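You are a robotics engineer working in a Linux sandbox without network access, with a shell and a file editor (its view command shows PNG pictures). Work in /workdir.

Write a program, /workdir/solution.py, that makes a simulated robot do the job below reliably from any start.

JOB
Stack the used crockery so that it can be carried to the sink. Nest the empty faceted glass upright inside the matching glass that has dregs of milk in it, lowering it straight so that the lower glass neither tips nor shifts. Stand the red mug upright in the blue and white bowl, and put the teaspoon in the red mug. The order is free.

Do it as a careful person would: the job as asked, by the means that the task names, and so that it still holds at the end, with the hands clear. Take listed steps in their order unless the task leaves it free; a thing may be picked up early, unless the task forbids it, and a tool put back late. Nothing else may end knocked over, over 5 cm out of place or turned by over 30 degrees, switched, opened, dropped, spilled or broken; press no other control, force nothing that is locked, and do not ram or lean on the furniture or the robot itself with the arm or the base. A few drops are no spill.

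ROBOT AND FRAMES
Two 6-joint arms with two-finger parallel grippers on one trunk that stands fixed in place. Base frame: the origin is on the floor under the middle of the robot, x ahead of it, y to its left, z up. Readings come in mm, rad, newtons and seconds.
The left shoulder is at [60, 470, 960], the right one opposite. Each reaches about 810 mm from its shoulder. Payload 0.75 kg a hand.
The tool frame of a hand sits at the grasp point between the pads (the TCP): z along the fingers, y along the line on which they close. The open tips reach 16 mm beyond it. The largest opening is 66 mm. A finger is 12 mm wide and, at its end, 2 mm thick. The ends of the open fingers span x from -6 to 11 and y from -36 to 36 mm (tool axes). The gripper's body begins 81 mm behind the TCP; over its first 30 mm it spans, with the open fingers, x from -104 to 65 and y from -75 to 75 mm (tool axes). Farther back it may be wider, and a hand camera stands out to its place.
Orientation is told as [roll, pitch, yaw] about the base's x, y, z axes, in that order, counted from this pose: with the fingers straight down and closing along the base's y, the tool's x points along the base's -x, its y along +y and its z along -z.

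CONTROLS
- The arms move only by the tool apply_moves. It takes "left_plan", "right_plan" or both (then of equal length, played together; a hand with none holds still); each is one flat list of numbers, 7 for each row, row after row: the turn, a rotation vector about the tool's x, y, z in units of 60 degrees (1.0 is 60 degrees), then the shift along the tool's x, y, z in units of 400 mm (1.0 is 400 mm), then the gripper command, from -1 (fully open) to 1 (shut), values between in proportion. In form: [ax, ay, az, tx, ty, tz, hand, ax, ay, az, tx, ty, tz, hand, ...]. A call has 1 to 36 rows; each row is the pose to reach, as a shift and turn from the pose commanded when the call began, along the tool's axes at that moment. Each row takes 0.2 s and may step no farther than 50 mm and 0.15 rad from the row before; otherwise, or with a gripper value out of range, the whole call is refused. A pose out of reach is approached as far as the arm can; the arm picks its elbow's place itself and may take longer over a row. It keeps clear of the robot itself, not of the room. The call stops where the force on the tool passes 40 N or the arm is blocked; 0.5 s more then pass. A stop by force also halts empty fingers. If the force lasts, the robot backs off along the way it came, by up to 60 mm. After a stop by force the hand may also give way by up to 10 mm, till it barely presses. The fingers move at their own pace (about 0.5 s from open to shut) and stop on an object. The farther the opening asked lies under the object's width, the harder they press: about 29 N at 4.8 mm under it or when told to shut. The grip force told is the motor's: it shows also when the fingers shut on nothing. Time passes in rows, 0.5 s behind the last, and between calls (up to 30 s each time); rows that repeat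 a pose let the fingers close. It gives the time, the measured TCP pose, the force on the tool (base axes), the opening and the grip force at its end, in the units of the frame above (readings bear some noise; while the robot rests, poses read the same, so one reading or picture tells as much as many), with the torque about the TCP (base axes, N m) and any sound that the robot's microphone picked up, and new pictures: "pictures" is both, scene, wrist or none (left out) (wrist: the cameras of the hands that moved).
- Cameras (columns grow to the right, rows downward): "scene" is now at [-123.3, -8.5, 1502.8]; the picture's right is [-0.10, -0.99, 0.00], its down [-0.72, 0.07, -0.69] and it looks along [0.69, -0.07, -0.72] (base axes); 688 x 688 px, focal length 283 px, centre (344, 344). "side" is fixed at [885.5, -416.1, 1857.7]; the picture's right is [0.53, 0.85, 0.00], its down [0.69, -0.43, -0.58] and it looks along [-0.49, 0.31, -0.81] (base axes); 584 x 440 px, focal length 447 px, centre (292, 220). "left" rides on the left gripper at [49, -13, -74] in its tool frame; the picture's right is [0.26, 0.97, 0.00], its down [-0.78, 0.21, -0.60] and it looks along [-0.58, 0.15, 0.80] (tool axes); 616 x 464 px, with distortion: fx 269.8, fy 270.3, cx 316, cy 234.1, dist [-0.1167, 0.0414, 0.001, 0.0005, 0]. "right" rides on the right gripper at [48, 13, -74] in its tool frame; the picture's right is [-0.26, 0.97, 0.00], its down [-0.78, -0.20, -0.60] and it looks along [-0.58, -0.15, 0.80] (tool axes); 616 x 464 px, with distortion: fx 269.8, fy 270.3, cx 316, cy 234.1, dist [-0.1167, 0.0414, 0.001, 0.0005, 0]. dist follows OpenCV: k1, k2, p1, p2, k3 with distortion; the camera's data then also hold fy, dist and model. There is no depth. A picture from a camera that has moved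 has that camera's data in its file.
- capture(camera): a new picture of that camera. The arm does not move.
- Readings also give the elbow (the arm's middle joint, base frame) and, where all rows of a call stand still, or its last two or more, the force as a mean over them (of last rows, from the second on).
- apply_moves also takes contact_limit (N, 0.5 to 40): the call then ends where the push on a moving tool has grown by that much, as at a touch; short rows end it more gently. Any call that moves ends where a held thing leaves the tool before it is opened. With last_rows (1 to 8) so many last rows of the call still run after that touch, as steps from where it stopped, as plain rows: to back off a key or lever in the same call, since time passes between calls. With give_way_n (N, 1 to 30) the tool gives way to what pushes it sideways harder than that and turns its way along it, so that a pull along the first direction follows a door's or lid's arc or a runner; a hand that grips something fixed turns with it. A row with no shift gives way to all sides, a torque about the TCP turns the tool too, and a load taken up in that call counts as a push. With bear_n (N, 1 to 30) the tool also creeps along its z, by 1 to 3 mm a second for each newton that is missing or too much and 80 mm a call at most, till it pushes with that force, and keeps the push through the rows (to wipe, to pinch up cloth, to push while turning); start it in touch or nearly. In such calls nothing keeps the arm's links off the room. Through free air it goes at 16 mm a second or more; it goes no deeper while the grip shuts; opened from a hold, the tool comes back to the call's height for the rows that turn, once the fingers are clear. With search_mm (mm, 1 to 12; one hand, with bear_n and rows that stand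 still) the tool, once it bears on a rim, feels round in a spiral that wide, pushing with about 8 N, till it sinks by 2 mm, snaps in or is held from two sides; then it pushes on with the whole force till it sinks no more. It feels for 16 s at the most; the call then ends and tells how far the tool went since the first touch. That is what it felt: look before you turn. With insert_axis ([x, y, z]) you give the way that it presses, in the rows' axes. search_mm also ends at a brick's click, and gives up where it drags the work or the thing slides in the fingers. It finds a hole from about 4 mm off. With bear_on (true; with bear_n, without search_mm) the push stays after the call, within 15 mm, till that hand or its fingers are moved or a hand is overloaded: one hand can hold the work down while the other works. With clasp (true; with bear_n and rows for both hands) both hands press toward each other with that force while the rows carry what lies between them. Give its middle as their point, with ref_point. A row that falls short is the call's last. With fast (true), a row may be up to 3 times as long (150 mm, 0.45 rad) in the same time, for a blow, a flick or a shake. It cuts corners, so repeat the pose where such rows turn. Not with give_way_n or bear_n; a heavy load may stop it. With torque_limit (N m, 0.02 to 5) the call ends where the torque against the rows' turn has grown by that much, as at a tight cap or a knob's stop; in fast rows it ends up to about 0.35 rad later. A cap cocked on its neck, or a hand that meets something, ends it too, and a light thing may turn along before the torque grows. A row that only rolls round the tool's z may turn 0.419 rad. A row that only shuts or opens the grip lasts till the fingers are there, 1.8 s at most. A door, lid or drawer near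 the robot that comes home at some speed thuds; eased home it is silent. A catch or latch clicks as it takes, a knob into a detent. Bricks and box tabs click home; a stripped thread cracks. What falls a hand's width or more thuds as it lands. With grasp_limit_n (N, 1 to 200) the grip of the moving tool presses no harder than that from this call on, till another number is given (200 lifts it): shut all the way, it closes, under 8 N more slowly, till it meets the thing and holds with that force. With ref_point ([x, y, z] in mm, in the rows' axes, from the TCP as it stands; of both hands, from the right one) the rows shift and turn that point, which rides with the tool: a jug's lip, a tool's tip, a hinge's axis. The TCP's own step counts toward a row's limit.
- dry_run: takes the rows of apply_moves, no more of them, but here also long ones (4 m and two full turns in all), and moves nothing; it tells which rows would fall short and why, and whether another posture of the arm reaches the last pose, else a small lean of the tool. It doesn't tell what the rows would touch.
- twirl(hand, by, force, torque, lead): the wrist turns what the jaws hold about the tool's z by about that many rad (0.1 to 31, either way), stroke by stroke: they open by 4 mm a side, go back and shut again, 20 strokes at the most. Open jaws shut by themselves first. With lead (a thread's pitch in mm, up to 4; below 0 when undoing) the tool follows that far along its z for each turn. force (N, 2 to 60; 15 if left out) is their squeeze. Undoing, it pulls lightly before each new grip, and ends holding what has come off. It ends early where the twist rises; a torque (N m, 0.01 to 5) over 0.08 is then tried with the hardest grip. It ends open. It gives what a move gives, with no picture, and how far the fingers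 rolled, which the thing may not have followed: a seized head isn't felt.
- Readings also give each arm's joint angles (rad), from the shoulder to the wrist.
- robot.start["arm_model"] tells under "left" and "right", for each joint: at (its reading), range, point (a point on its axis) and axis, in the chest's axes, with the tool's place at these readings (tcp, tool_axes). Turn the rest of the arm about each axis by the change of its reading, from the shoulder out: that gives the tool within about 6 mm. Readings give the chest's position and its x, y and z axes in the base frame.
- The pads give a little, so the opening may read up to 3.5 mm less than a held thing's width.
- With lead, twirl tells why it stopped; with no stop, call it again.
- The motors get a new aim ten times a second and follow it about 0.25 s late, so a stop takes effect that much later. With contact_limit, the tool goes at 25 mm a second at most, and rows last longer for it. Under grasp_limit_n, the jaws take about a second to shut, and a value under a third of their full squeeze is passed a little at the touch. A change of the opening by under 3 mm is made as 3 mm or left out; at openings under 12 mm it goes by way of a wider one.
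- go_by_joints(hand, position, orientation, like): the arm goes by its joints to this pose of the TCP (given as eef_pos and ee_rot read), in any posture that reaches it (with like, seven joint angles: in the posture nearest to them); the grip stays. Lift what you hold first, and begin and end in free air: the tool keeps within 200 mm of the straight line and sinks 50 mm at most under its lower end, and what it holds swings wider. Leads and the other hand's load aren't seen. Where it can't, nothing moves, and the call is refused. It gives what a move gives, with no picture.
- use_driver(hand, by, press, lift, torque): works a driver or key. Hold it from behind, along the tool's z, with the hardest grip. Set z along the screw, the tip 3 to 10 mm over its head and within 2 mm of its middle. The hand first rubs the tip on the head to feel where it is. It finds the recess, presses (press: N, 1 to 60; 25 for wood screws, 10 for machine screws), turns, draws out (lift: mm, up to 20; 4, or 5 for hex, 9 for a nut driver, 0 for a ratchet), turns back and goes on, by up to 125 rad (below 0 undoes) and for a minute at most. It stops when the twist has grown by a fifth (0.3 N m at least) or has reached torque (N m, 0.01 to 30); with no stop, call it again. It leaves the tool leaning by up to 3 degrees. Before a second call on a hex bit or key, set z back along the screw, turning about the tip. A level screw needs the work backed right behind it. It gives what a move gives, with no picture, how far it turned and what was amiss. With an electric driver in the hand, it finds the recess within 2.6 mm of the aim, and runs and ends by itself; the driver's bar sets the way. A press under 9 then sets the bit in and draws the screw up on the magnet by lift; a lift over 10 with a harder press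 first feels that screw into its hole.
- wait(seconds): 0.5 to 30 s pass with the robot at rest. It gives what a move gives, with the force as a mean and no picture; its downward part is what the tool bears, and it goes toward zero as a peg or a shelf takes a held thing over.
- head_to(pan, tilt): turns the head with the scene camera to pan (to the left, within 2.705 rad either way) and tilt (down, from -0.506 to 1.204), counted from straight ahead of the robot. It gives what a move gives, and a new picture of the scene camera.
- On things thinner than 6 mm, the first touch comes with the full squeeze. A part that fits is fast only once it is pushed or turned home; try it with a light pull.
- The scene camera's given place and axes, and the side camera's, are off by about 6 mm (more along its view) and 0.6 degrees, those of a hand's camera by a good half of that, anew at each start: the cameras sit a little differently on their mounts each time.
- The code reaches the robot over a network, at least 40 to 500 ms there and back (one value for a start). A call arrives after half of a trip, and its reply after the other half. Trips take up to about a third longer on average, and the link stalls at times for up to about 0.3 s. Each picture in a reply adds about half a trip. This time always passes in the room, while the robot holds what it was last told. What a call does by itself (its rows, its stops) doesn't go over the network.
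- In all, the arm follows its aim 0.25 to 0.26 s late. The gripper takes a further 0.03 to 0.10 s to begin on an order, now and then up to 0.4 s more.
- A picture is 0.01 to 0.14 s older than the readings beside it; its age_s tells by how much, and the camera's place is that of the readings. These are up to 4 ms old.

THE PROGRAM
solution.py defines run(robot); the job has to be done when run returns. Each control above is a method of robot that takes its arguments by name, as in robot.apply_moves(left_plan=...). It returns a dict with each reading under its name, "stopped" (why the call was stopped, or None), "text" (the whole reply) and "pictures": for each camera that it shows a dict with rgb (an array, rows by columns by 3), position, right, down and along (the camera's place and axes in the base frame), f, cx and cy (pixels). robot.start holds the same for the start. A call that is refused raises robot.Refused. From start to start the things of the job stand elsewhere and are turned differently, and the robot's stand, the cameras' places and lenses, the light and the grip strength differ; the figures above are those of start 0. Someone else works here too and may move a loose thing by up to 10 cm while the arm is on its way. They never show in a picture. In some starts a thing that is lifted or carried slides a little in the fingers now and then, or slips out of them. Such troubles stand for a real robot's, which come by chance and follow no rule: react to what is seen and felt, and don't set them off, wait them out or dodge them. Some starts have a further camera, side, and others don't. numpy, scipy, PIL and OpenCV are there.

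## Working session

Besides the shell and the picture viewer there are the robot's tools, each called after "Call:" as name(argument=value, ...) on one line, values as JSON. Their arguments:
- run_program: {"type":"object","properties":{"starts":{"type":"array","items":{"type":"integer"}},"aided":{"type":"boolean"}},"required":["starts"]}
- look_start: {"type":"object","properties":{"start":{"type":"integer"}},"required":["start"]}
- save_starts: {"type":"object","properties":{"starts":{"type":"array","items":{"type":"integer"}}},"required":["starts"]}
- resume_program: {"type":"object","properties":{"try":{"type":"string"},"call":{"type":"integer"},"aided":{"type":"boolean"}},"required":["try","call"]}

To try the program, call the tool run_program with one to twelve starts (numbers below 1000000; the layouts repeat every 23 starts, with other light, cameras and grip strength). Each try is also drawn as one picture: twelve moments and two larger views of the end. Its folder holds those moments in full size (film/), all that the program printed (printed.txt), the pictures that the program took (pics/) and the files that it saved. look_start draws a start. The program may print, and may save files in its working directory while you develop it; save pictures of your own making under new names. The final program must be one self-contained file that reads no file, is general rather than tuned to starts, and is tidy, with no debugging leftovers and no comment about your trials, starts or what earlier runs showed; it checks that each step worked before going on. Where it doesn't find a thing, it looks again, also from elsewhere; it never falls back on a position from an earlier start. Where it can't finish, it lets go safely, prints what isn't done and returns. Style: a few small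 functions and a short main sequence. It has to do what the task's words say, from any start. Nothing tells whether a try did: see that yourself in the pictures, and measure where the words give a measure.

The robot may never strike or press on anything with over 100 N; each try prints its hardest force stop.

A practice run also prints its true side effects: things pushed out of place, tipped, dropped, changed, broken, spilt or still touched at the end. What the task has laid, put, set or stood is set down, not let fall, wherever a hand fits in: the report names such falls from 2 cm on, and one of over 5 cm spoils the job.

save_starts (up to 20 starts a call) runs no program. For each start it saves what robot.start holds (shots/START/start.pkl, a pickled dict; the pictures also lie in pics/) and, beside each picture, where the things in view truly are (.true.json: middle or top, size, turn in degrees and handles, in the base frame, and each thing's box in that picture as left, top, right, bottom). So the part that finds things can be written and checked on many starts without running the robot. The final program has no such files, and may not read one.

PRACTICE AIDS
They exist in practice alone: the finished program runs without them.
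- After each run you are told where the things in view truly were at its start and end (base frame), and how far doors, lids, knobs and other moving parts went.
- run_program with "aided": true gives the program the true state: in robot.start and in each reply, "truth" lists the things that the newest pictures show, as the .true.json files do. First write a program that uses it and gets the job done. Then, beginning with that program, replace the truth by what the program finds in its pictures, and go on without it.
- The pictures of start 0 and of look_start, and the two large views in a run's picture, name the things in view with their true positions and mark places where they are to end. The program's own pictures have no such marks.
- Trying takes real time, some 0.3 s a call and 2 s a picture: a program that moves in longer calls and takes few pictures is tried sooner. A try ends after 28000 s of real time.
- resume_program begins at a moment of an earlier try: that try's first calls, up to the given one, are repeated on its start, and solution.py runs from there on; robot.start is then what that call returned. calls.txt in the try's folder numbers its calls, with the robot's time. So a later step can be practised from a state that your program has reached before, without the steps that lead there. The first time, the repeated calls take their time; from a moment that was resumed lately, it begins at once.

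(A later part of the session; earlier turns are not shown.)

```bash
cd /workdir && sed -n 900,1354p solution.py
```

```text
    def grip(self, opening):
        self.opening = opening
        self.send([self.aim] * 3)

    def let_go(self):
        self.load, self.sag = None, SAG
        self.grip(AJAR)

    def look(self):
        """Take a picture: empty, the hand learns from it where it is, else how it holds its load."""
        picture = self.robot.capture(camera=self.side)["pictures"][self.side]
        if self.opening == WIDE_OPEN and len(self.open_pictures) < 4:
            self.open_pictures.append(picture)
            self.survey.mount = calibrate_mount(self.open_pictures, self.told_mount)
        view = hand_view(picture, self.tool, self.survey.mount, self.gap)
        if self.load is None:
            self.survey.add(view, self.joints)
            return view
        if (hold := self.load.measure_held(view, self.tool, self.hold, self.gap)) is None:
            raise Trouble(f"the {self.load.name} does not show in the hand")
        self.hold = hold
        if self.load.opaque:
            view.hide(carry(self.tool @ hold, self.load.outline()))
        return view

    def lookout(self, point, distance, spin=0.0, toward=None):
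        """The steepest pose within easy reach from which the fingers point at this point; given a
        heading, one that slants toward that, if the arm can take it."""
        def easiest(bearing, least_tilt):
            return max((pose(point) @ turn_z(bearing) @ FINGERS_DOWN @ turn_y(-tilt * DEG) @ turn_z(spin)
                        @ pose(-UP * distance) for tilt in range(least_tilt, 56, 5)),
                       key=lambda T: min(self.room(T), 0.15))

        if toward is None or self.room(best := easiest(toward, 35)) < -0.15:
            best = easiest(heading(point - shoulder(self.side)), 0)
        return self.lifted(best, CLEAR_OF_ALL)

    def park(self):
        home = pose(shoulder(self.side) + (230, 0, 210)) @ FINGERS_DOWN
        if norm(difference(home, self.tool) * (1, 1, 1, 200, 200, 200)) > 50:
            self.swing(home)

    def calibrate(self):
        """Look at the counter from several poses till the pictures fit together."""
        for ahead, aside, distance, spin in ((90, 90, 230, 0), (120, 110, 190, 0.3), (130, 90, 190, -0.6),
                                             (150, 150, 200, 0), (160, 200, 180, 0.5), (120, 180, 220, 0)):
            y = shoulder(self.side)[1]
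            self.swing(self.lookout(np.array([self.survey.edge + ahead, y - np.sign(y) * aside, COUNTER]),
                                    distance, spin))
            self.look()
            if len(self.survey.matches) > 1:
                return True
        raise Trouble(f"the {self.side} camera cannot make out the counter")


# ---------------------------------------------------------------- planning

HAND_BALLS = np.array([(3.5, side * y, z, radius) for side in (1, -1) for y, z, radius in
                       ((20, -10, 10), (25, -30, 17), (29, -50, 24), (55, -85, 28))]
                      + [(0, 0, -85, 28), (49, 0, -80, 22), (-50, 0, -110, 35), (-85, 0, -112, 33),
                         (0, 0, -150, 45), (0, 0, -200, 45)])
TOO_TIGHT = 10.0  # The cost of a pose that is taken only where there is no other way.


def offsets(points, things):
    """How far each point lies beside and above each of the upright posts that enclose the things."""
    apart = points[..., None, :] - np.concatenate([carry(thing.pose, thing.posts[:, :3]) for thing in things])
    radii = np.concatenate([thing.posts[:, 3] for thing in things])
    return np.hypot(apart[..., 0], apart[..., 1]) - radii, apart[..., 2]


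def clearance(points, things):
    """How far each point is from the nearest of the things."""
    return np.hypot(*np.maximum(offsets(points, things), 0)).min(-1)


def headroom(balls, T, things, margin, spare=0):
    """How far balls that ride on a pose have to rise to pass over the counter, and with so much to
    spare over all things within a margin."""
    points, radii = carry(T, balls[:, :3]), balls[:, 3:]
    aside, above = offsets(points, things)
    return (radii - np.where(aside < radii + margin, above - spare, points[:, 2:] - COUNTER)).max()


def as_balls(points):
    return np.c_[points, np.zeros(len(points))]


def before_mouth(T):
    """The pose of a toppled vessel moved toward its mouth: the fingers cannot come down on it as it is."""
    return T @ pose(UP * APPROACH) if is_askew(T) else T


def hover_height(thing, goal, others):
    """From how far over a goal a thing has to come down straight."""
    return 14 + headroom(as_balls(thing.outline()), goal, others, 10)


def pose_costs(hand, poses, others, rise=0):
    """How awkward it is for the hand to come down by this rise to each pose; infinite if it cannot."""
    room = np.min([hand.room(poses), hand.room(raised(poses, max(rise, APPROACH))),
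                   hand.room(hand.within_reach(raised(poses, 110))) + 0.1], 0)
    balls = HAND_BALLS[:, :3] @ poses[:, :3, :3].swapaxes(1, 2) + poses[:, None, :3, 3]
    gap = (np.minimum(clearance(balls, others), balls[..., 2] - COUNTER + 5) - HAND_BALLS[:, 3]).min(1)
    cost = np.interp(room, (-0.12, 0.1, 0.3), (5, 0.8, 0)) + np.maximum(20 - gap, 0) / 10
    return np.where((room < -0.12) | (gap < 0), np.inf, cost + TOO_TIGHT * ((room < 0.03) | (gap < 4)))


def way_to(hand, goal, others):
    """The tool poses that bring the load over a goal: low over the counter till something stands near
    its way, and from there so high that it passes even if it slides down in the fingers."""
    balls = np.r_[HAND_BALLS, as_balls(carry(hand.hold, hand.load.outline()))]
    path, floor = [hand.tool], hand.lowest(hand.tool)
    for T in hand.route(goal @ inv(hand.hold)):
        reached = hand.at_height(T, floor)
        margin = min(12 + 0.3 * norm(((reached - path[0]) @ hand.hold)[:2, 3]), 50)
        needed = 22 + floor + headroom(balls, reached, others, margin, spare=20)
        while floor < needed - 2:
            floor = min(floor + 25, needed)
            path.append(hand.at_height(path[-1], floor))
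        path.append(hand.at_height(T, floor))


def best_goal(hand, goals, others):
    """The pose among these to which the hand brings its load most easily, with no joint turning over.
    On the counter a load may keep a small lean that it took in the fingers, for it rights itself there."""
    lean = pose(turn=turn_of(hand.grasp @ hand.hold))
    if goals[0, 2, 3] < COUNTER + hand.load.height + 7 and not is_askew(lean):
        goals = goals @ lean
    tools = goals @ inv(hand.hold)
    costs = pose_costs(hand, tools, others, hover_height(hand.load, goals[0], others))
    costs += 0.2 * hand.turning(hand.tool, tools)
    for goal in goals[np.argsort(costs)[:np.isfinite(costs).sum()]]:
        way = way_to(hand, goal, others)
        if hand.turning(way[:-1], way[1:]).max() < 1.5:
            return goal
    raise Trouble(f"the {hand.side} hand cannot bring the {hand.load.name} where it is to go")


def plan(kitchen, thing, target, takers):
    """Which of these hands takes a thing, its grasp, and if it has to be taken anew on its way, the stopovers
    for that. A grasp counts for less each time it is tried, and a flat one holds only for a short way."""
    others, seats = kitchen.others(thing), thing.seats(target)
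    ways = [(hand, grasp, cost) for hand in kitchen.hands for cost, grasp in thing.grasps(hand.side)]
    attitudes = np.array([[grasp[:3, :3]] for _, grasp, _ in ways])
    tries = sum(norm(attitudes - old[:3, :3], axis=(2, 3)) < 0.45 for old in kitchen.tried[thing])
    flat = attitudes[..., 2, 2] > -np.cos(46 * DEG)

    def costs(poses, rise=0):
        return np.array([cost / 2 + pose_costs(hand, poses @ grasp, others, rise) for hand, grasp, cost in ways])

    take = costs(np.array([thing.pose, before_mouth(thing.pose)])).max(1, keepdims=True) + tries ** 2
    take[[hand not in takers for hand, _, _ in ways]] = np.inf
    leave = costs(seats, hover_height(thing, seats[0], others)).min(1, keepdims=True) + TOO_TIGHT * flat
    if (direct := take + leave).min() >= TOO_TIGHT and len(places := kitchen.free_places(thing)):
        stop, distance = costs(places), norm((places - thing.pose)[:, :2, 3], axis=1)
        turning = np.array([hand.turning(thing.pose @ grasp, places @ grasp) for hand, grasp, _ in ways])
        relayed = take + stop + (distance + 40 * turning) / np.where(flat, 50, 200) + (stop + leave).min(0)
        if relayed.min() < direct.min():
            best = relayed.min(1).argmin()
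            return *ways[best][:2], places[relayed[best] < relayed.min() + 0.5]
    if direct.min() == np.inf:
        raise Trouble(f"no hand can take the {thing.name} where it stands")
    return *ways[direct.argmin()][:2], None


# ---------------------------------------------------------------- the job

class Kitchen:
    """The hands, and what is known of the counter and the things on it."""

    def __init__(self, robot, things):
        self.robot, self.things, self.tried = robot, things, {thing: [] for thing in things}
        self.edge = find_edge(View(robot.head_to(pan=0.0, tilt=0.8)["pictures"]["scene"]))
        self.hands = [Hand(robot, side, self.edge) for side in ("left", "right")]

    def others(self, thing):
        return [other for other in self.things if other is not thing and other.pose is not None]

    def hand_near(self, point, liked=None):
        """The hand to look at a point with; the other one gets out of its way."""
        nearest = min(self.hands, key=lambda hand: norm(point - shoulder(hand.side)))
        hand = liked if liked and norm(point - shoulder(liked.side)) < 700 else nearest
        self.make_way_for(hand)
        return hand

    def make_way_for(self, hand):
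        for other in self.hands:
            if other is not hand:
                other.park()

    def overview(self):
        """The head camera's view, with the empty hands out of its way."""
        self.make_way_for(next((hand for hand in self.hands if hand.load), None))
        return View(self.robot.capture(camera="scene")["pictures"]["scene"])

    def spot(self, view, thing):
        """Poses along the counter at which this view may show a thing, the likeliest first."""
        for other in self.others(thing) if isinstance(thing, Spoon) else ():
            view.hide(carry(other.pose, other.outline() * 1.2))
        middle = np.array([self.edge + thing.strip / 2, 0, COUNTER + thing.height])
        return thing.candidates(view, middle, (thing.strip / 2, 600))[:3]

    def get_bearings(self):
        """Spot all things roughly, and have each hand learn its true geometry."""
        view = self.overview()
        for thing in self.things:
            thing.pose = next(iter(self.spot(view, thing)), None)
        return all(hand.calibrate() for hand in self.hands)

    def guesses(self, thing):
        """Points round which to look for a thing: its last place, then ever less likely ones."""
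        if thing.pose is not None:
            yield thing.pose[:3, 3]
        yield from (T[:3, 3] for T in self.spot(self.overview(), thing))
        for ahead, y in itertools.product(range(70, thing.strip - 80, 140), range(-500, 501, 200)):
            yield np.array([self.edge + ahead, y, COUNTER + thing.height])

    def free_places(self, thing):
        """Poses in which a thing could stand on the counter, well clear of the others."""
        points = level_grid((self.edge + 130, 0), (80, 400), COUNTER + thing.height, 40)
        places = (poses_at(points.reshape(-1, 1, 3)) @ turns(30)).reshape(-1, 4, 4)
        outlines = np.array([carry(T, thing.outline()) for T in places])
        on_strip = (abs(outlines[..., 0] - self.edge - 130) < 105).all(1)
        return places[on_strip & (clearance(outlines, self.others(thing)).min(1) > 30)]


def refind(view, thing, doubt=STANDING):
    """Whether the view shows a thing close to where it was, and if so, take its exact pose."""
    if (found := thing.measure(view, thing.pose, doubt)) is not None:
        thing.pose = found
    return found is not None


def locate(kitchen, thing, liked):
    """Find a thing with an empty hand's camera and measure it from close by; gives that hand and its view."""
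    for guess, spin in zip(kitchen.guesses(thing), itertools.cycle((0, 0.7, 0, -0.7))):
        hand = kitchen.hand_near(guess, liked)
        hand.swing(hand.lookout(guess, 200, spin))
        wide = hand.look()
        for near in thing.candidates(wide, guess, 130)[:3]:
            near = thing.measure(wide, near)
            if near is None or not -30 < near[0, 3] - kitchen.edge < thing.strip or not thing.looks_right(wide, near):
                continue
            hand.swing(hand.lookout(near[:3, 3], 130, spin + (1.2 if hand.side == "right" else -1.2)))
            close = hand.look()
            if (found := thing.measure(close, near)) is not None:
                thing.pose = thing.turned([wide, close], found)
                return hand, close
    if isinstance(thing, Vessel) and thing.pose is not None:
        return locate_toppled(kitchen, thing, liked)
    raise Trouble(f"the {thing.name} is nowhere to be seen")


def locate_toppled(kitchen, vessel, liked):
    """The same for a vessel that may have toppled near its last place. It is looked at from all
    sides, and if its mouth shows from none, it is turned round for the next try."""
    point = np.r_[vessel.pose[:2, 3], COUNTER]
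    hands = sorted(kitchen.hands, key=lambda hand: hand is not liked)
    for liked, bearing in itertools.product(hands, (0, 1.3, -1.3, np.pi)):
        hand = kitchen.hand_near(point, liked)
        hand.swing(hand.lookout(point, 220, toward=heading(point - shoulder(hand.side)) + bearing))
        wide = hand.look()
        for near in vessel.askew_candidates(wide, point)[:3]:
            near = vessel.measure(wide, near)
            if near is None or clearance(near[:3, 3], kitchen.others(vessel)) < 5:
                continue
            hand.swing(hand.lookout(near[:3, 3] - UP * 20, 160, toward=heading(-near[:, 2])))
            close = hand.look()
            if (found := vessel.measure(close, near)) is not None:
                vessel.pose = vessel.turned([wide, close], found)
                return hand, close
    hand = kitchen.hand_near(point)
    hand.swing(hand.lookout(point, 220))
    if vessel.opaque and (axis := vessel.lying_axis(hand.look(), point)) is not None:
        swivel(kitchen, vessel, axis)
        raise Trouble(f"the {vessel.name} lay with its mouth out of reach")
    raise Trouble(f"the {vessel.name} is nowhere to be seen")


def swivel(kitchen, vessel, axis):
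    """Turn the far end of a lying vessel toward the robot, with the open fingers astride it."""
    middle, along = axis[:3, 3], heading(axis[:, 0])
    if clearance(middle, kitchen.others(vessel)) == 0:
        raise Trouble(f"the {vessel.name} lies in another thing, which would turn with it")
    hand = kitchen.hand_near(middle)
    steep = hand.lookout(middle, 30)
    aside = np.arctan(np.tan(along - heading(middle - shoulder(hand.side) / 2)))
    half_turn = np.copysign(np.pi, aside)
    spins = (heading(steep[:, 0]) - along) % half_turn - np.linspace(0, 1.1 * half_turn - aside, 35)
    way = pose(middle, turn_of(steep)) @ [turn_z(spin) @ pose((-3.5, 0, -30)) for spin in spins.clip(-2.9, 2.9)]
    if np.isinf(pose_costs(hand, way, kitchen.others(vessel))).any():
        raise Trouble(f"there is no room to turn the {vessel.name}")
    hand.swing(hand.lifted(way[0], CLEAR_OF_ALL))
    hand.settle(raised(way[0], 35))
    if hand.lower(way[0]) < 15:
        hand.follow(raised(way, -10))
    hand.slide(hand.lifted(hand.tool, CLEAR_OF_ALL))
    vessel.pose = pose((*middle[:2], COUNTER + vessel.height))


def come_down_on(hand, thing, grasp):
    """Bring the fingers down round a thing while watching it; gives how far they stay short of the grasp."""
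    for move, height in ((hand.swing, 95), (hand.slide, 50)):
        move(hand.within_reach(raised(thing.pose @ grasp, height)))
        if not refind(hand.look(), thing, CLOSE_BY):
            raise Trouble(f"the {thing.name} is no longer where it was")
    hand.grip(AJAR)
    hand.settle(raised(thing.pose @ grasp, APPROACH))
    return hand.lower(raised(thing.pose @ grasp, -thing.sink)) - thing.sink


def reach_into(hand, vessel, grasp):
    """The same for a toppled vessel, to whose rim the fingers come from before its mouth."""
    before = before_mouth(vessel.pose) @ grasp
    hand.swing(hand.lifted(before, CLEAR_OF_ALL))
    hand.grip(AJAR)
    hand.settle(raised(before, APPROACH))
    if hand.lower(before) > 6:
        raise Trouble(f"something stands in the way to the {vessel.name}")
    hand.settle(vessel.pose @ grasp)
    return (inv(vessel.pose) @ hand.tool - grasp)[2, 3]


def pick_up(hand, thing, grasp):
    """Take a thing, and see that it comes along."""
    short = (reach_into if is_askew(thing.pose) else come_down_on)(hand, thing, grasp)
    if short > 8:
        raise Trouble(f"the fingers do not get round the {thing.name}")
    hand.grip(0)
    hand.load, hand.grasp, hand.hold = thing, grasp, inv(raised(grasp, short))
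    hand.slide(raised(hand.tool, 15), 3)
    hand.look()


def carry_to(kitchen, hand, goal):
    hand.follow(way_to(hand, goal, kitchen.others(hand.load))[1:])


def hover(kitchen, hand, goals):
    """Bring the load over the easiest of these goals, anew if it slides in the fingers on the way;
    gives that goal and the view from there."""
    for _ in range(3):
        hold, goal = hand.hold, best_goal(hand, goals, kitchen.others(hand.load))
        carry_to(kitchen, hand, goal)
        view = hand.look()
        if norm(turn_of(hand.hold @ inv(hold))) < 3 * DEG:
            return goal, view
    raise Trouble(f"the {hand.load.name} keeps sliding in the fingers")


def set_down(kitchen, hand, goal, leeway):
    """Lower the load straight till it is borne, let go if that is at about the goal, and withdraw."""
    thing, target = hand.load, goal @ inv(hand.hold)
    hand.settle(raised(target, hover_height(thing, goal, kitchen.others(thing))))
    if hand.lower(raised(target, -thing.depth)) - thing.depth > leeway:
        raise Trouble(f"the {thing.name} does not come to rest where it should")
    thing.pose = goal
    withdraw(hand)


def withdraw(hand):
    hand.let_go()
    hand.slide(raised(hand.tool, 25), 5)
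    hand.slide(hand.lifted(hand.tool, CLEAR_OF_ALL))
    hand.grip(WIDE_OPEN)


def put(kitchen, thing, target):
    """Put a thing into its target, or at least nearer to it; tells whether it is in."""
    recover(kitchen)
    saw_target, view = locate(kitchen, target, None)
    if is_askew(target.pose):
        raise Trouble(f"the {target.name} does not stand upright")
    if thing.is_in(view, target):
        return True
    saw_thing, _ = locate(kitchen, thing, saw_target)
    hand, grasp, stopovers = plan(kitchen, thing, target, kitchen.hands)
    if hand is not saw_thing:
        locate(kitchen, thing, hand)
        hand, grasp, stopovers = plan(kitchen, thing, target, [hand])
    if hand is not saw_target and stopovers is None:
        _, view = locate(kitchen, target, hand)
    kitchen.make_way_for(hand)
    kitchen.tried[thing].append(grasp)
    pick_up(hand, thing, grasp)
    if stopovers is not None:
        set_down(kitchen, hand, hover(kitchen, hand, stopovers)[0], thing.leeway)
        return False
    refind(view, target)  # The hand has since learnt better from where it took that view.
    seat, view = hover(kitchen, hand, thing.seats(target))
    if target.has_moved(view):
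        raise Trouble(f"the {target.name} is no longer where it was")
    set_down(kitchen, hand, seat, thing.leeway)
    hand.swing(hand.lookout(target.pose[:3, 3], 160))
    refind(view := hand.look(), target)
    return thing.is_in(view, target)


def put_back(kitchen, hand):
    """Set the load down where it came from, or failing that, at a free place ever farther from there."""
    thing = hand.load
    places = np.r_[[thing.pose], kitchen.free_places(thing)]
    zones = np.ceil(norm((places - thing.pose)[:, :2, 3], axis=1) / 80)
    for zone in np.unique(zones):
        try:
            goal = best_goal(hand, places[zones == zone], kitchen.others(thing))
            carry_to(kitchen, hand, goal)
            return set_down(kitchen, hand, goal, 35)
        except Trouble:
            if hand.load is None:
                raise
    raise Trouble(f"there is no place to put the {thing.name} back")


def recover(kitchen):
    """After trouble, put back what is still held and bring the hands clear."""
    for hand in kitchen.hands:
        if hand.load:
            put_back(kitchen, hand)
        if hand.opening < WIDE_OPEN or hand.lowest(hand.tool) < CLEAR_OF_ALL - 10:
            withdraw(hand)


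def step_back(kitchen):
    recover(kitchen)
    kitchen.make_way_for(None)
    return True


def persist(tries, step, *arguments):
    """Repeat a step till it tells that it worked; tells whether it did."""
    for _ in range(tries):
        try:
            if step(*arguments):
                return True
        except (Trouble, ValueError) as trouble:  # A fit to a useless picture raises the latter.
            print(f"Trouble: {trouble}.")
    return False


def run(robot):
    glass = Vessel("empty glass", (GLASS_RIM, GLASS_LEDGE, GLASS_FLOOR), (90, 117), pinch=21, depth=-3, lying=78)
    milk_glass = Vessel("glass with milk", (GLASS_RIM, GLASS_LEDGE), (90,), milk=True)
    mug = Vessel("red mug", (MUG_RIM, MUG_FLOOR), (95, 109), tint=RED, handle=True, pinch=27, depth=14)
    bowl = Vessel("bowl", (BOWL_RIM,), (68,), tint=BLUE)
    spoon = Spoon()
    kitchen = Kitchen(robot, [bowl, mug, milk_glass, glass, spoon])
    persist(2, kitchen.get_bearings)
    for thing, target in ((glass, milk_glass), (mug, bowl), (spoon, mug)):
        if not persist(7, put, kitchen, thing, target):
            print(f"Not done: the {thing.name} is not in the {target.name}.")
    if not persist(3, step_back, kitchen):
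        print("Not done: the hands are not clear.")
```

```bash
cd /workdir && ls runs/051_start243 runs/051_start243/pics | head -100; cat runs/051_start243/printed.txt
```

```text
runs/051_start243:
calls.txt
film
film.png
pics
printed.txt
solution.py

runs/051_start243/pics:
000_left.json
000_left.png
000_right.json
000_right.png
000_scene.json
000_scene.png
000_side.json
000_side.png
001_scene.json
001_scene.png
002_scene.json
002_scene.png
005_left.json
005_left.png
007_left.json
007_left.png
010_left.json
010_left.png
012_right.json
012_right.png
015_right.json
015_right.png
017_right.json
017_right.png
021_right.json
021_right.png
024_right.json
024_right.png
026_right.json
026_right.png
029_right.json
029_right.png
031_right.json
031_right.png
034_right.json
034_right.png
042_right.json
042_right.png
044_right.json
044_right.png
047_right.json
047_right.png
050_right.json
050_right.png
052_right.json
052_right.png
055_right.json
055_right.png
072_right.json
072_right.png
075_right.json
075_right.png
102_right.json
102_right.png
105_left.json
105_left.png
108_left.json
108_left.png
110_left.json
110_left.png
113_left.json
113_left.png
115_left.json
115_left.png
117_left.json
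117_left.png
131_left.json
131_left.png
133_left.json
133_left.png
157_left.json
157_left.png
159_left.json
159_left.png
162_left.json
162_left.png
164_left.json
164_left.png
166_left.json
166_left.png
169_left.json
169_left.png
171_left.json
171_left.png
190_left.json
190_left.png
198_left.json
198_left.png
201_left.json
201_left.png
203_left.json
Trouble: the empty glass is no longer where it was.
Trouble: the teaspoon is not between the fingers.
Trouble: the teaspoon is not between the fingers.
Trouble: the teaspoon is no longer where it was.
Trouble: the teaspoon is not between the fingers.
Trouble: the teaspoon is not between the fingers.
Trouble: the teaspoon is not between the fingers.
```

View /workdir/runs/051_start243/film.png

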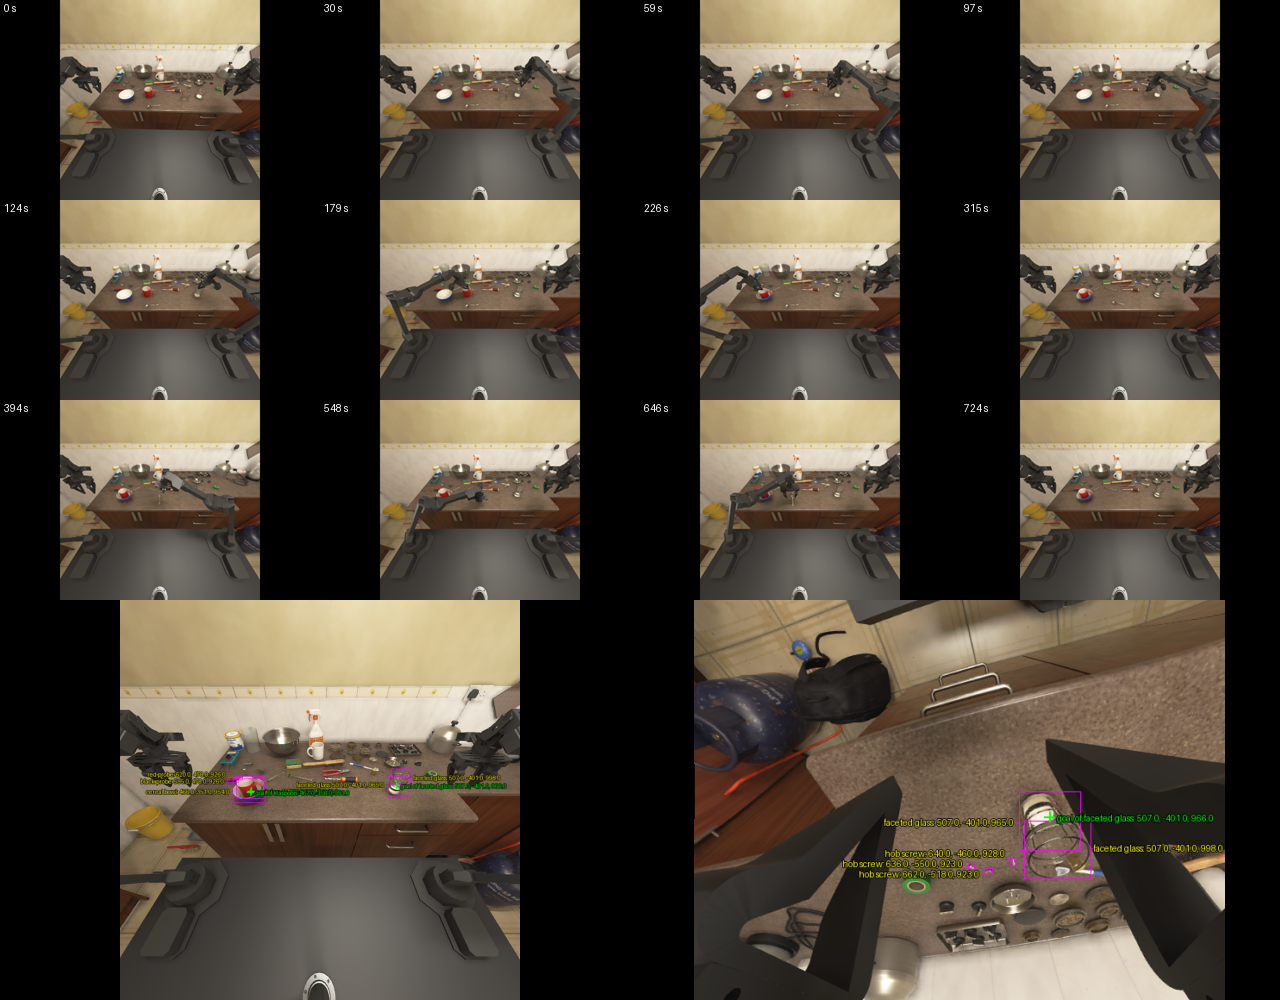

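```bash
cd /workdir && cat dev_solution.py | head -150; sed -n 160,560p runs/051_start243/calls.txt | cut -c1-200 | head -150
```

```text
import sys; sys.path.insert(0,'/workdir')
import harness, core
run = harness.wrap(core.run)
160 287.5 s apply_moves
161 288.9 s apply_moves
162 291.1 s apply_moves
163 292.4 s apply_moves
164 293.8 s apply_moves
165 300.0 s apply_moves
166 300.1 s capture
167 304.8 s apply_moves
168 304.9 s capture
169 309.5 s apply_moves
170 309.7 s capture
171 315.2 s apply_moves
172 315.4 s capture
173 322.2 s apply_moves
174 322.4 s capture
175 327.9 s apply_moves
176 328.0 s capture
177 336.3 s apply_moves
178 341.1 s apply_moves
179 341.3 s capture
180 346.5 s apply_moves
181 346.6 s capture
182 354.2 s apply_moves
183 354.4 s capture
184 357.3 s apply_moves
185 357.4 s capture
186 359.4 s apply_moves
187 360.9 s apply_moves
188 362.1 s apply_moves
189 363.7 s apply_moves
190 364.9 s apply_moves
191 366.1 s apply_moves
192 367.4 s apply_moves
193 368.6 s apply_moves
194 369.8 s apply_moves
195 371.0 s apply_moves
196 372.2 s apply_moves
197 373.4 s apply_moves
198 374.3 s apply_moves
199 375.7 s apply_moves
200 377.9 s apply_moves
201 378.0 s capture
202 385.3 s apply_moves
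203 385.4 s capture
204 387.1 s apply_moves
205 388.5 s apply_moves
206 390.8 s apply_moves
207 393.8 s apply_moves
208 395.2 s apply_moves
209 402.8 s apply_moves
210 405.9 s apply_moves
211 406.0 s capture
212 410.5 s apply_moves
213 410.6 s capture
214 416.3 s apply_moves
215 416.5 s capture
216 421.4 s apply_moves
217 421.5 s capture
218 425.7 s apply_moves
219 425.8 s capture
220 428.5 s apply_moves
221 428.6 s capture
222 431.0 s apply_moves
223 433.2 s apply_moves
224 435.6 s apply_moves
225 437.1 s apply_moves
226 443.5 s apply_moves
227 443.6 s capture
228 448.4 s apply_moves
229 448.5 s capture
230 454.4 s apply_moves
231 454.6 s capture
232 459.6 s apply_moves
233 459.7 s capture
234 464.1 s apply_moves
235 464.2 s capture
236 467.2 s apply_moves
237 467.3 s capture
238 469.7 s apply_moves
239 471.1 s apply_moves
240 472.7 s apply_moves
241 473.9 s apply_moves
242 475.2 s apply_moves
243 476.4 s apply_moves
244 477.6 s apply_moves
245 479.0 s apply_moves
246 480.2 s apply_moves
247 481.4 s apply_moves
248 482.7 s apply_moves
249 483.5 s apply_moves
250 484.9 s apply_moves
251 487.1 s apply_moves
252 487.3 s capture
253 489.9 s apply_moves
254 491.4 s apply_moves
255 493.6 s apply_moves
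256 496.2 s apply_moves
257 497.6 s apply_moves
258 503.8 s apply_moves
259 503.9 s capture
260 508.6 s apply_moves
261 508.7 s capture
262 514.6 s apply_moves
263 514.8 s capture
264 520.1 s apply_moves
265 520.2 s capture
266 524.2 s apply_moves
267 524.3 s capture
268 527.2 s apply_moves
269 527.3 s capture
270 529.9 s apply_moves
271 531.3 s apply_moves
272 532.5 s apply_moves
273 534.1 s apply_moves
274 535.3 s apply_moves
275 536.6 s apply_moves
276 537.8 s apply_moves
277 539.0 s apply_moves
278 540.2 s apply_moves
279 541.4 s apply_moves
280 542.6 s apply_moves
281 543.9 s apply_moves
282 544.7 s apply_moves
283 546.1 s apply_moves
284 548.4 s apply_moves
285 548.5 s capture
286 552.0 s apply_moves
287 553.4 s apply_moves
288 555.6 s apply_moves
289 558.3 s apply_moves
290 559.7 s apply_moves
291 564.3 s apply_moves
292 564.5 s capture
293 569.0 s apply_moves
294 569.1 s capture
295 575.0 s apply_moves
296 575.1 s capture
297 580.9 s apply_moves
298 581.0 s capture
299 585.2 s apply_moves
300 585.3 s capture
301 588.3 s apply_moves
302 588.5 s capture
303 591.5 s apply_moves
304 592.9 s apply_moves
305 594.1 s apply_moves
306 595.3 s apply_moves
307 596.9 s apply_moves
308 598.1 s apply_moves
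309 599.4 s apply_moves
```

```bash
cd /workdir; cat lv.py; cat t89.py; ls runs/051_start243/pics | grep png | tr '\n' ' '
```

```text
import sys
from harness import *
from core import *
V=load(sys.argv[1]);idx=[int(a) for a in sys.argv[2:]] or range(len(V))
R={'empty glass':40.2,'glass with milk':40.2,'red mug':37.3,'bowl':73}
ims=[]
for k in idx:
    v=V[k];im=np.clip(v.rgb*1.3,0,255).astype(np.uint8)
    for n,name,j,near,r in V.calls:
        if j==k:
            P=spokes(30)*R[name] if name in R else spoon_edges()[0].reshape(-1,3)[::2]
            for u in v.pixels(carry(near if r is None else r,P)): cv2.circle(im,tuple(np.clip(u,-99,999).astype(int)),2,(255,0,255) if r is None else (0,255,0),-1)
    ims.append(label(im,k))
n=len(idx)
sheet(ims,n=3 if n<10 else 4 if n<17 else 6,size=(616,464) if n<10 else (462,348) if n<17 else (308,232))
import sys
from harness import *
from core import *
np.set_printoptions(precision=3)
V=load(sys.argv[1])
for m in V.moves:
    if int(sys.argv[2])<=m[0]<=int(sys.argv[3]) and m[1]=='apply_moves':
        r=m[3]
        side='left' if 'left_plan' in m[2] else 'right'
        P=m[2][side+'_plan'].reshape(-1,7)
        T=pose(r[side+'_eef_pos']);T[:3,:3]=Rotation.from_euler('xyz',r[side+'_ee_rot']).as_matrix();T=T@FINGERS_DOWN
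        print(m[0],r.get('time'),r.get(side+'_eef_pos'),'wr',round(norm(wrist(side,T))),r.get(side+'_finger_gap'),r.get(side+'_contact_force'),np.array(r[side+'_joint angles']),len(P),np.round(P[-1,:6]*[60,60,60,400,400,400],1),r.get('stopped'))
000_left.png 000_right.png 000_scene.png 000_side.png 001_scene.png 002_scene.png 005_left.png 007_left.png 010_left.png 012_right.png 015_right.png 017_right.png 021_right.png 024_right.png 026_right.png 029_right.png 031_right.png 034_right.png 042_right.png 044_right.png 047_right.png 050_right.png 052_right.png 055_right.png 072_right.png 075_right.png 102_right.png 105_left.png 108_left.png 110_left.png 113_left.png 115_left.png 117_left.png 131_left.png 133_left.png 157_left.png 159_left.png 162_left.png 164_left.png 166_left.png 169_left.png 171_left.png 190_left.png 198_left.png 201_left.png 203_left.png 205_scene.png 207_left.png 209_left.png 213_right.png 215_right.png 218_right.png 220_right.png 237_right.png 239_right.png 248_left.png 250_left.png 253_left.png 255_left.png 257_left.png 259_left.png 266_left.png 268_left.png 270_left.png 272_left.png 274_left.png 277_left.png 292_left.png 300_left.png 302_left.png 304_left.png 307_left.png 309_left.png 311_left.png 328_left.png 335_left.png 337_left.png 339_left.png 342_left.png 344_left.png 346_left.png 362_left.png 370_left.png 372_left.png 374_left.png 376_left.png 379_left.png 381_left.png 398_left.png 402_left.png 428_left.png 
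```

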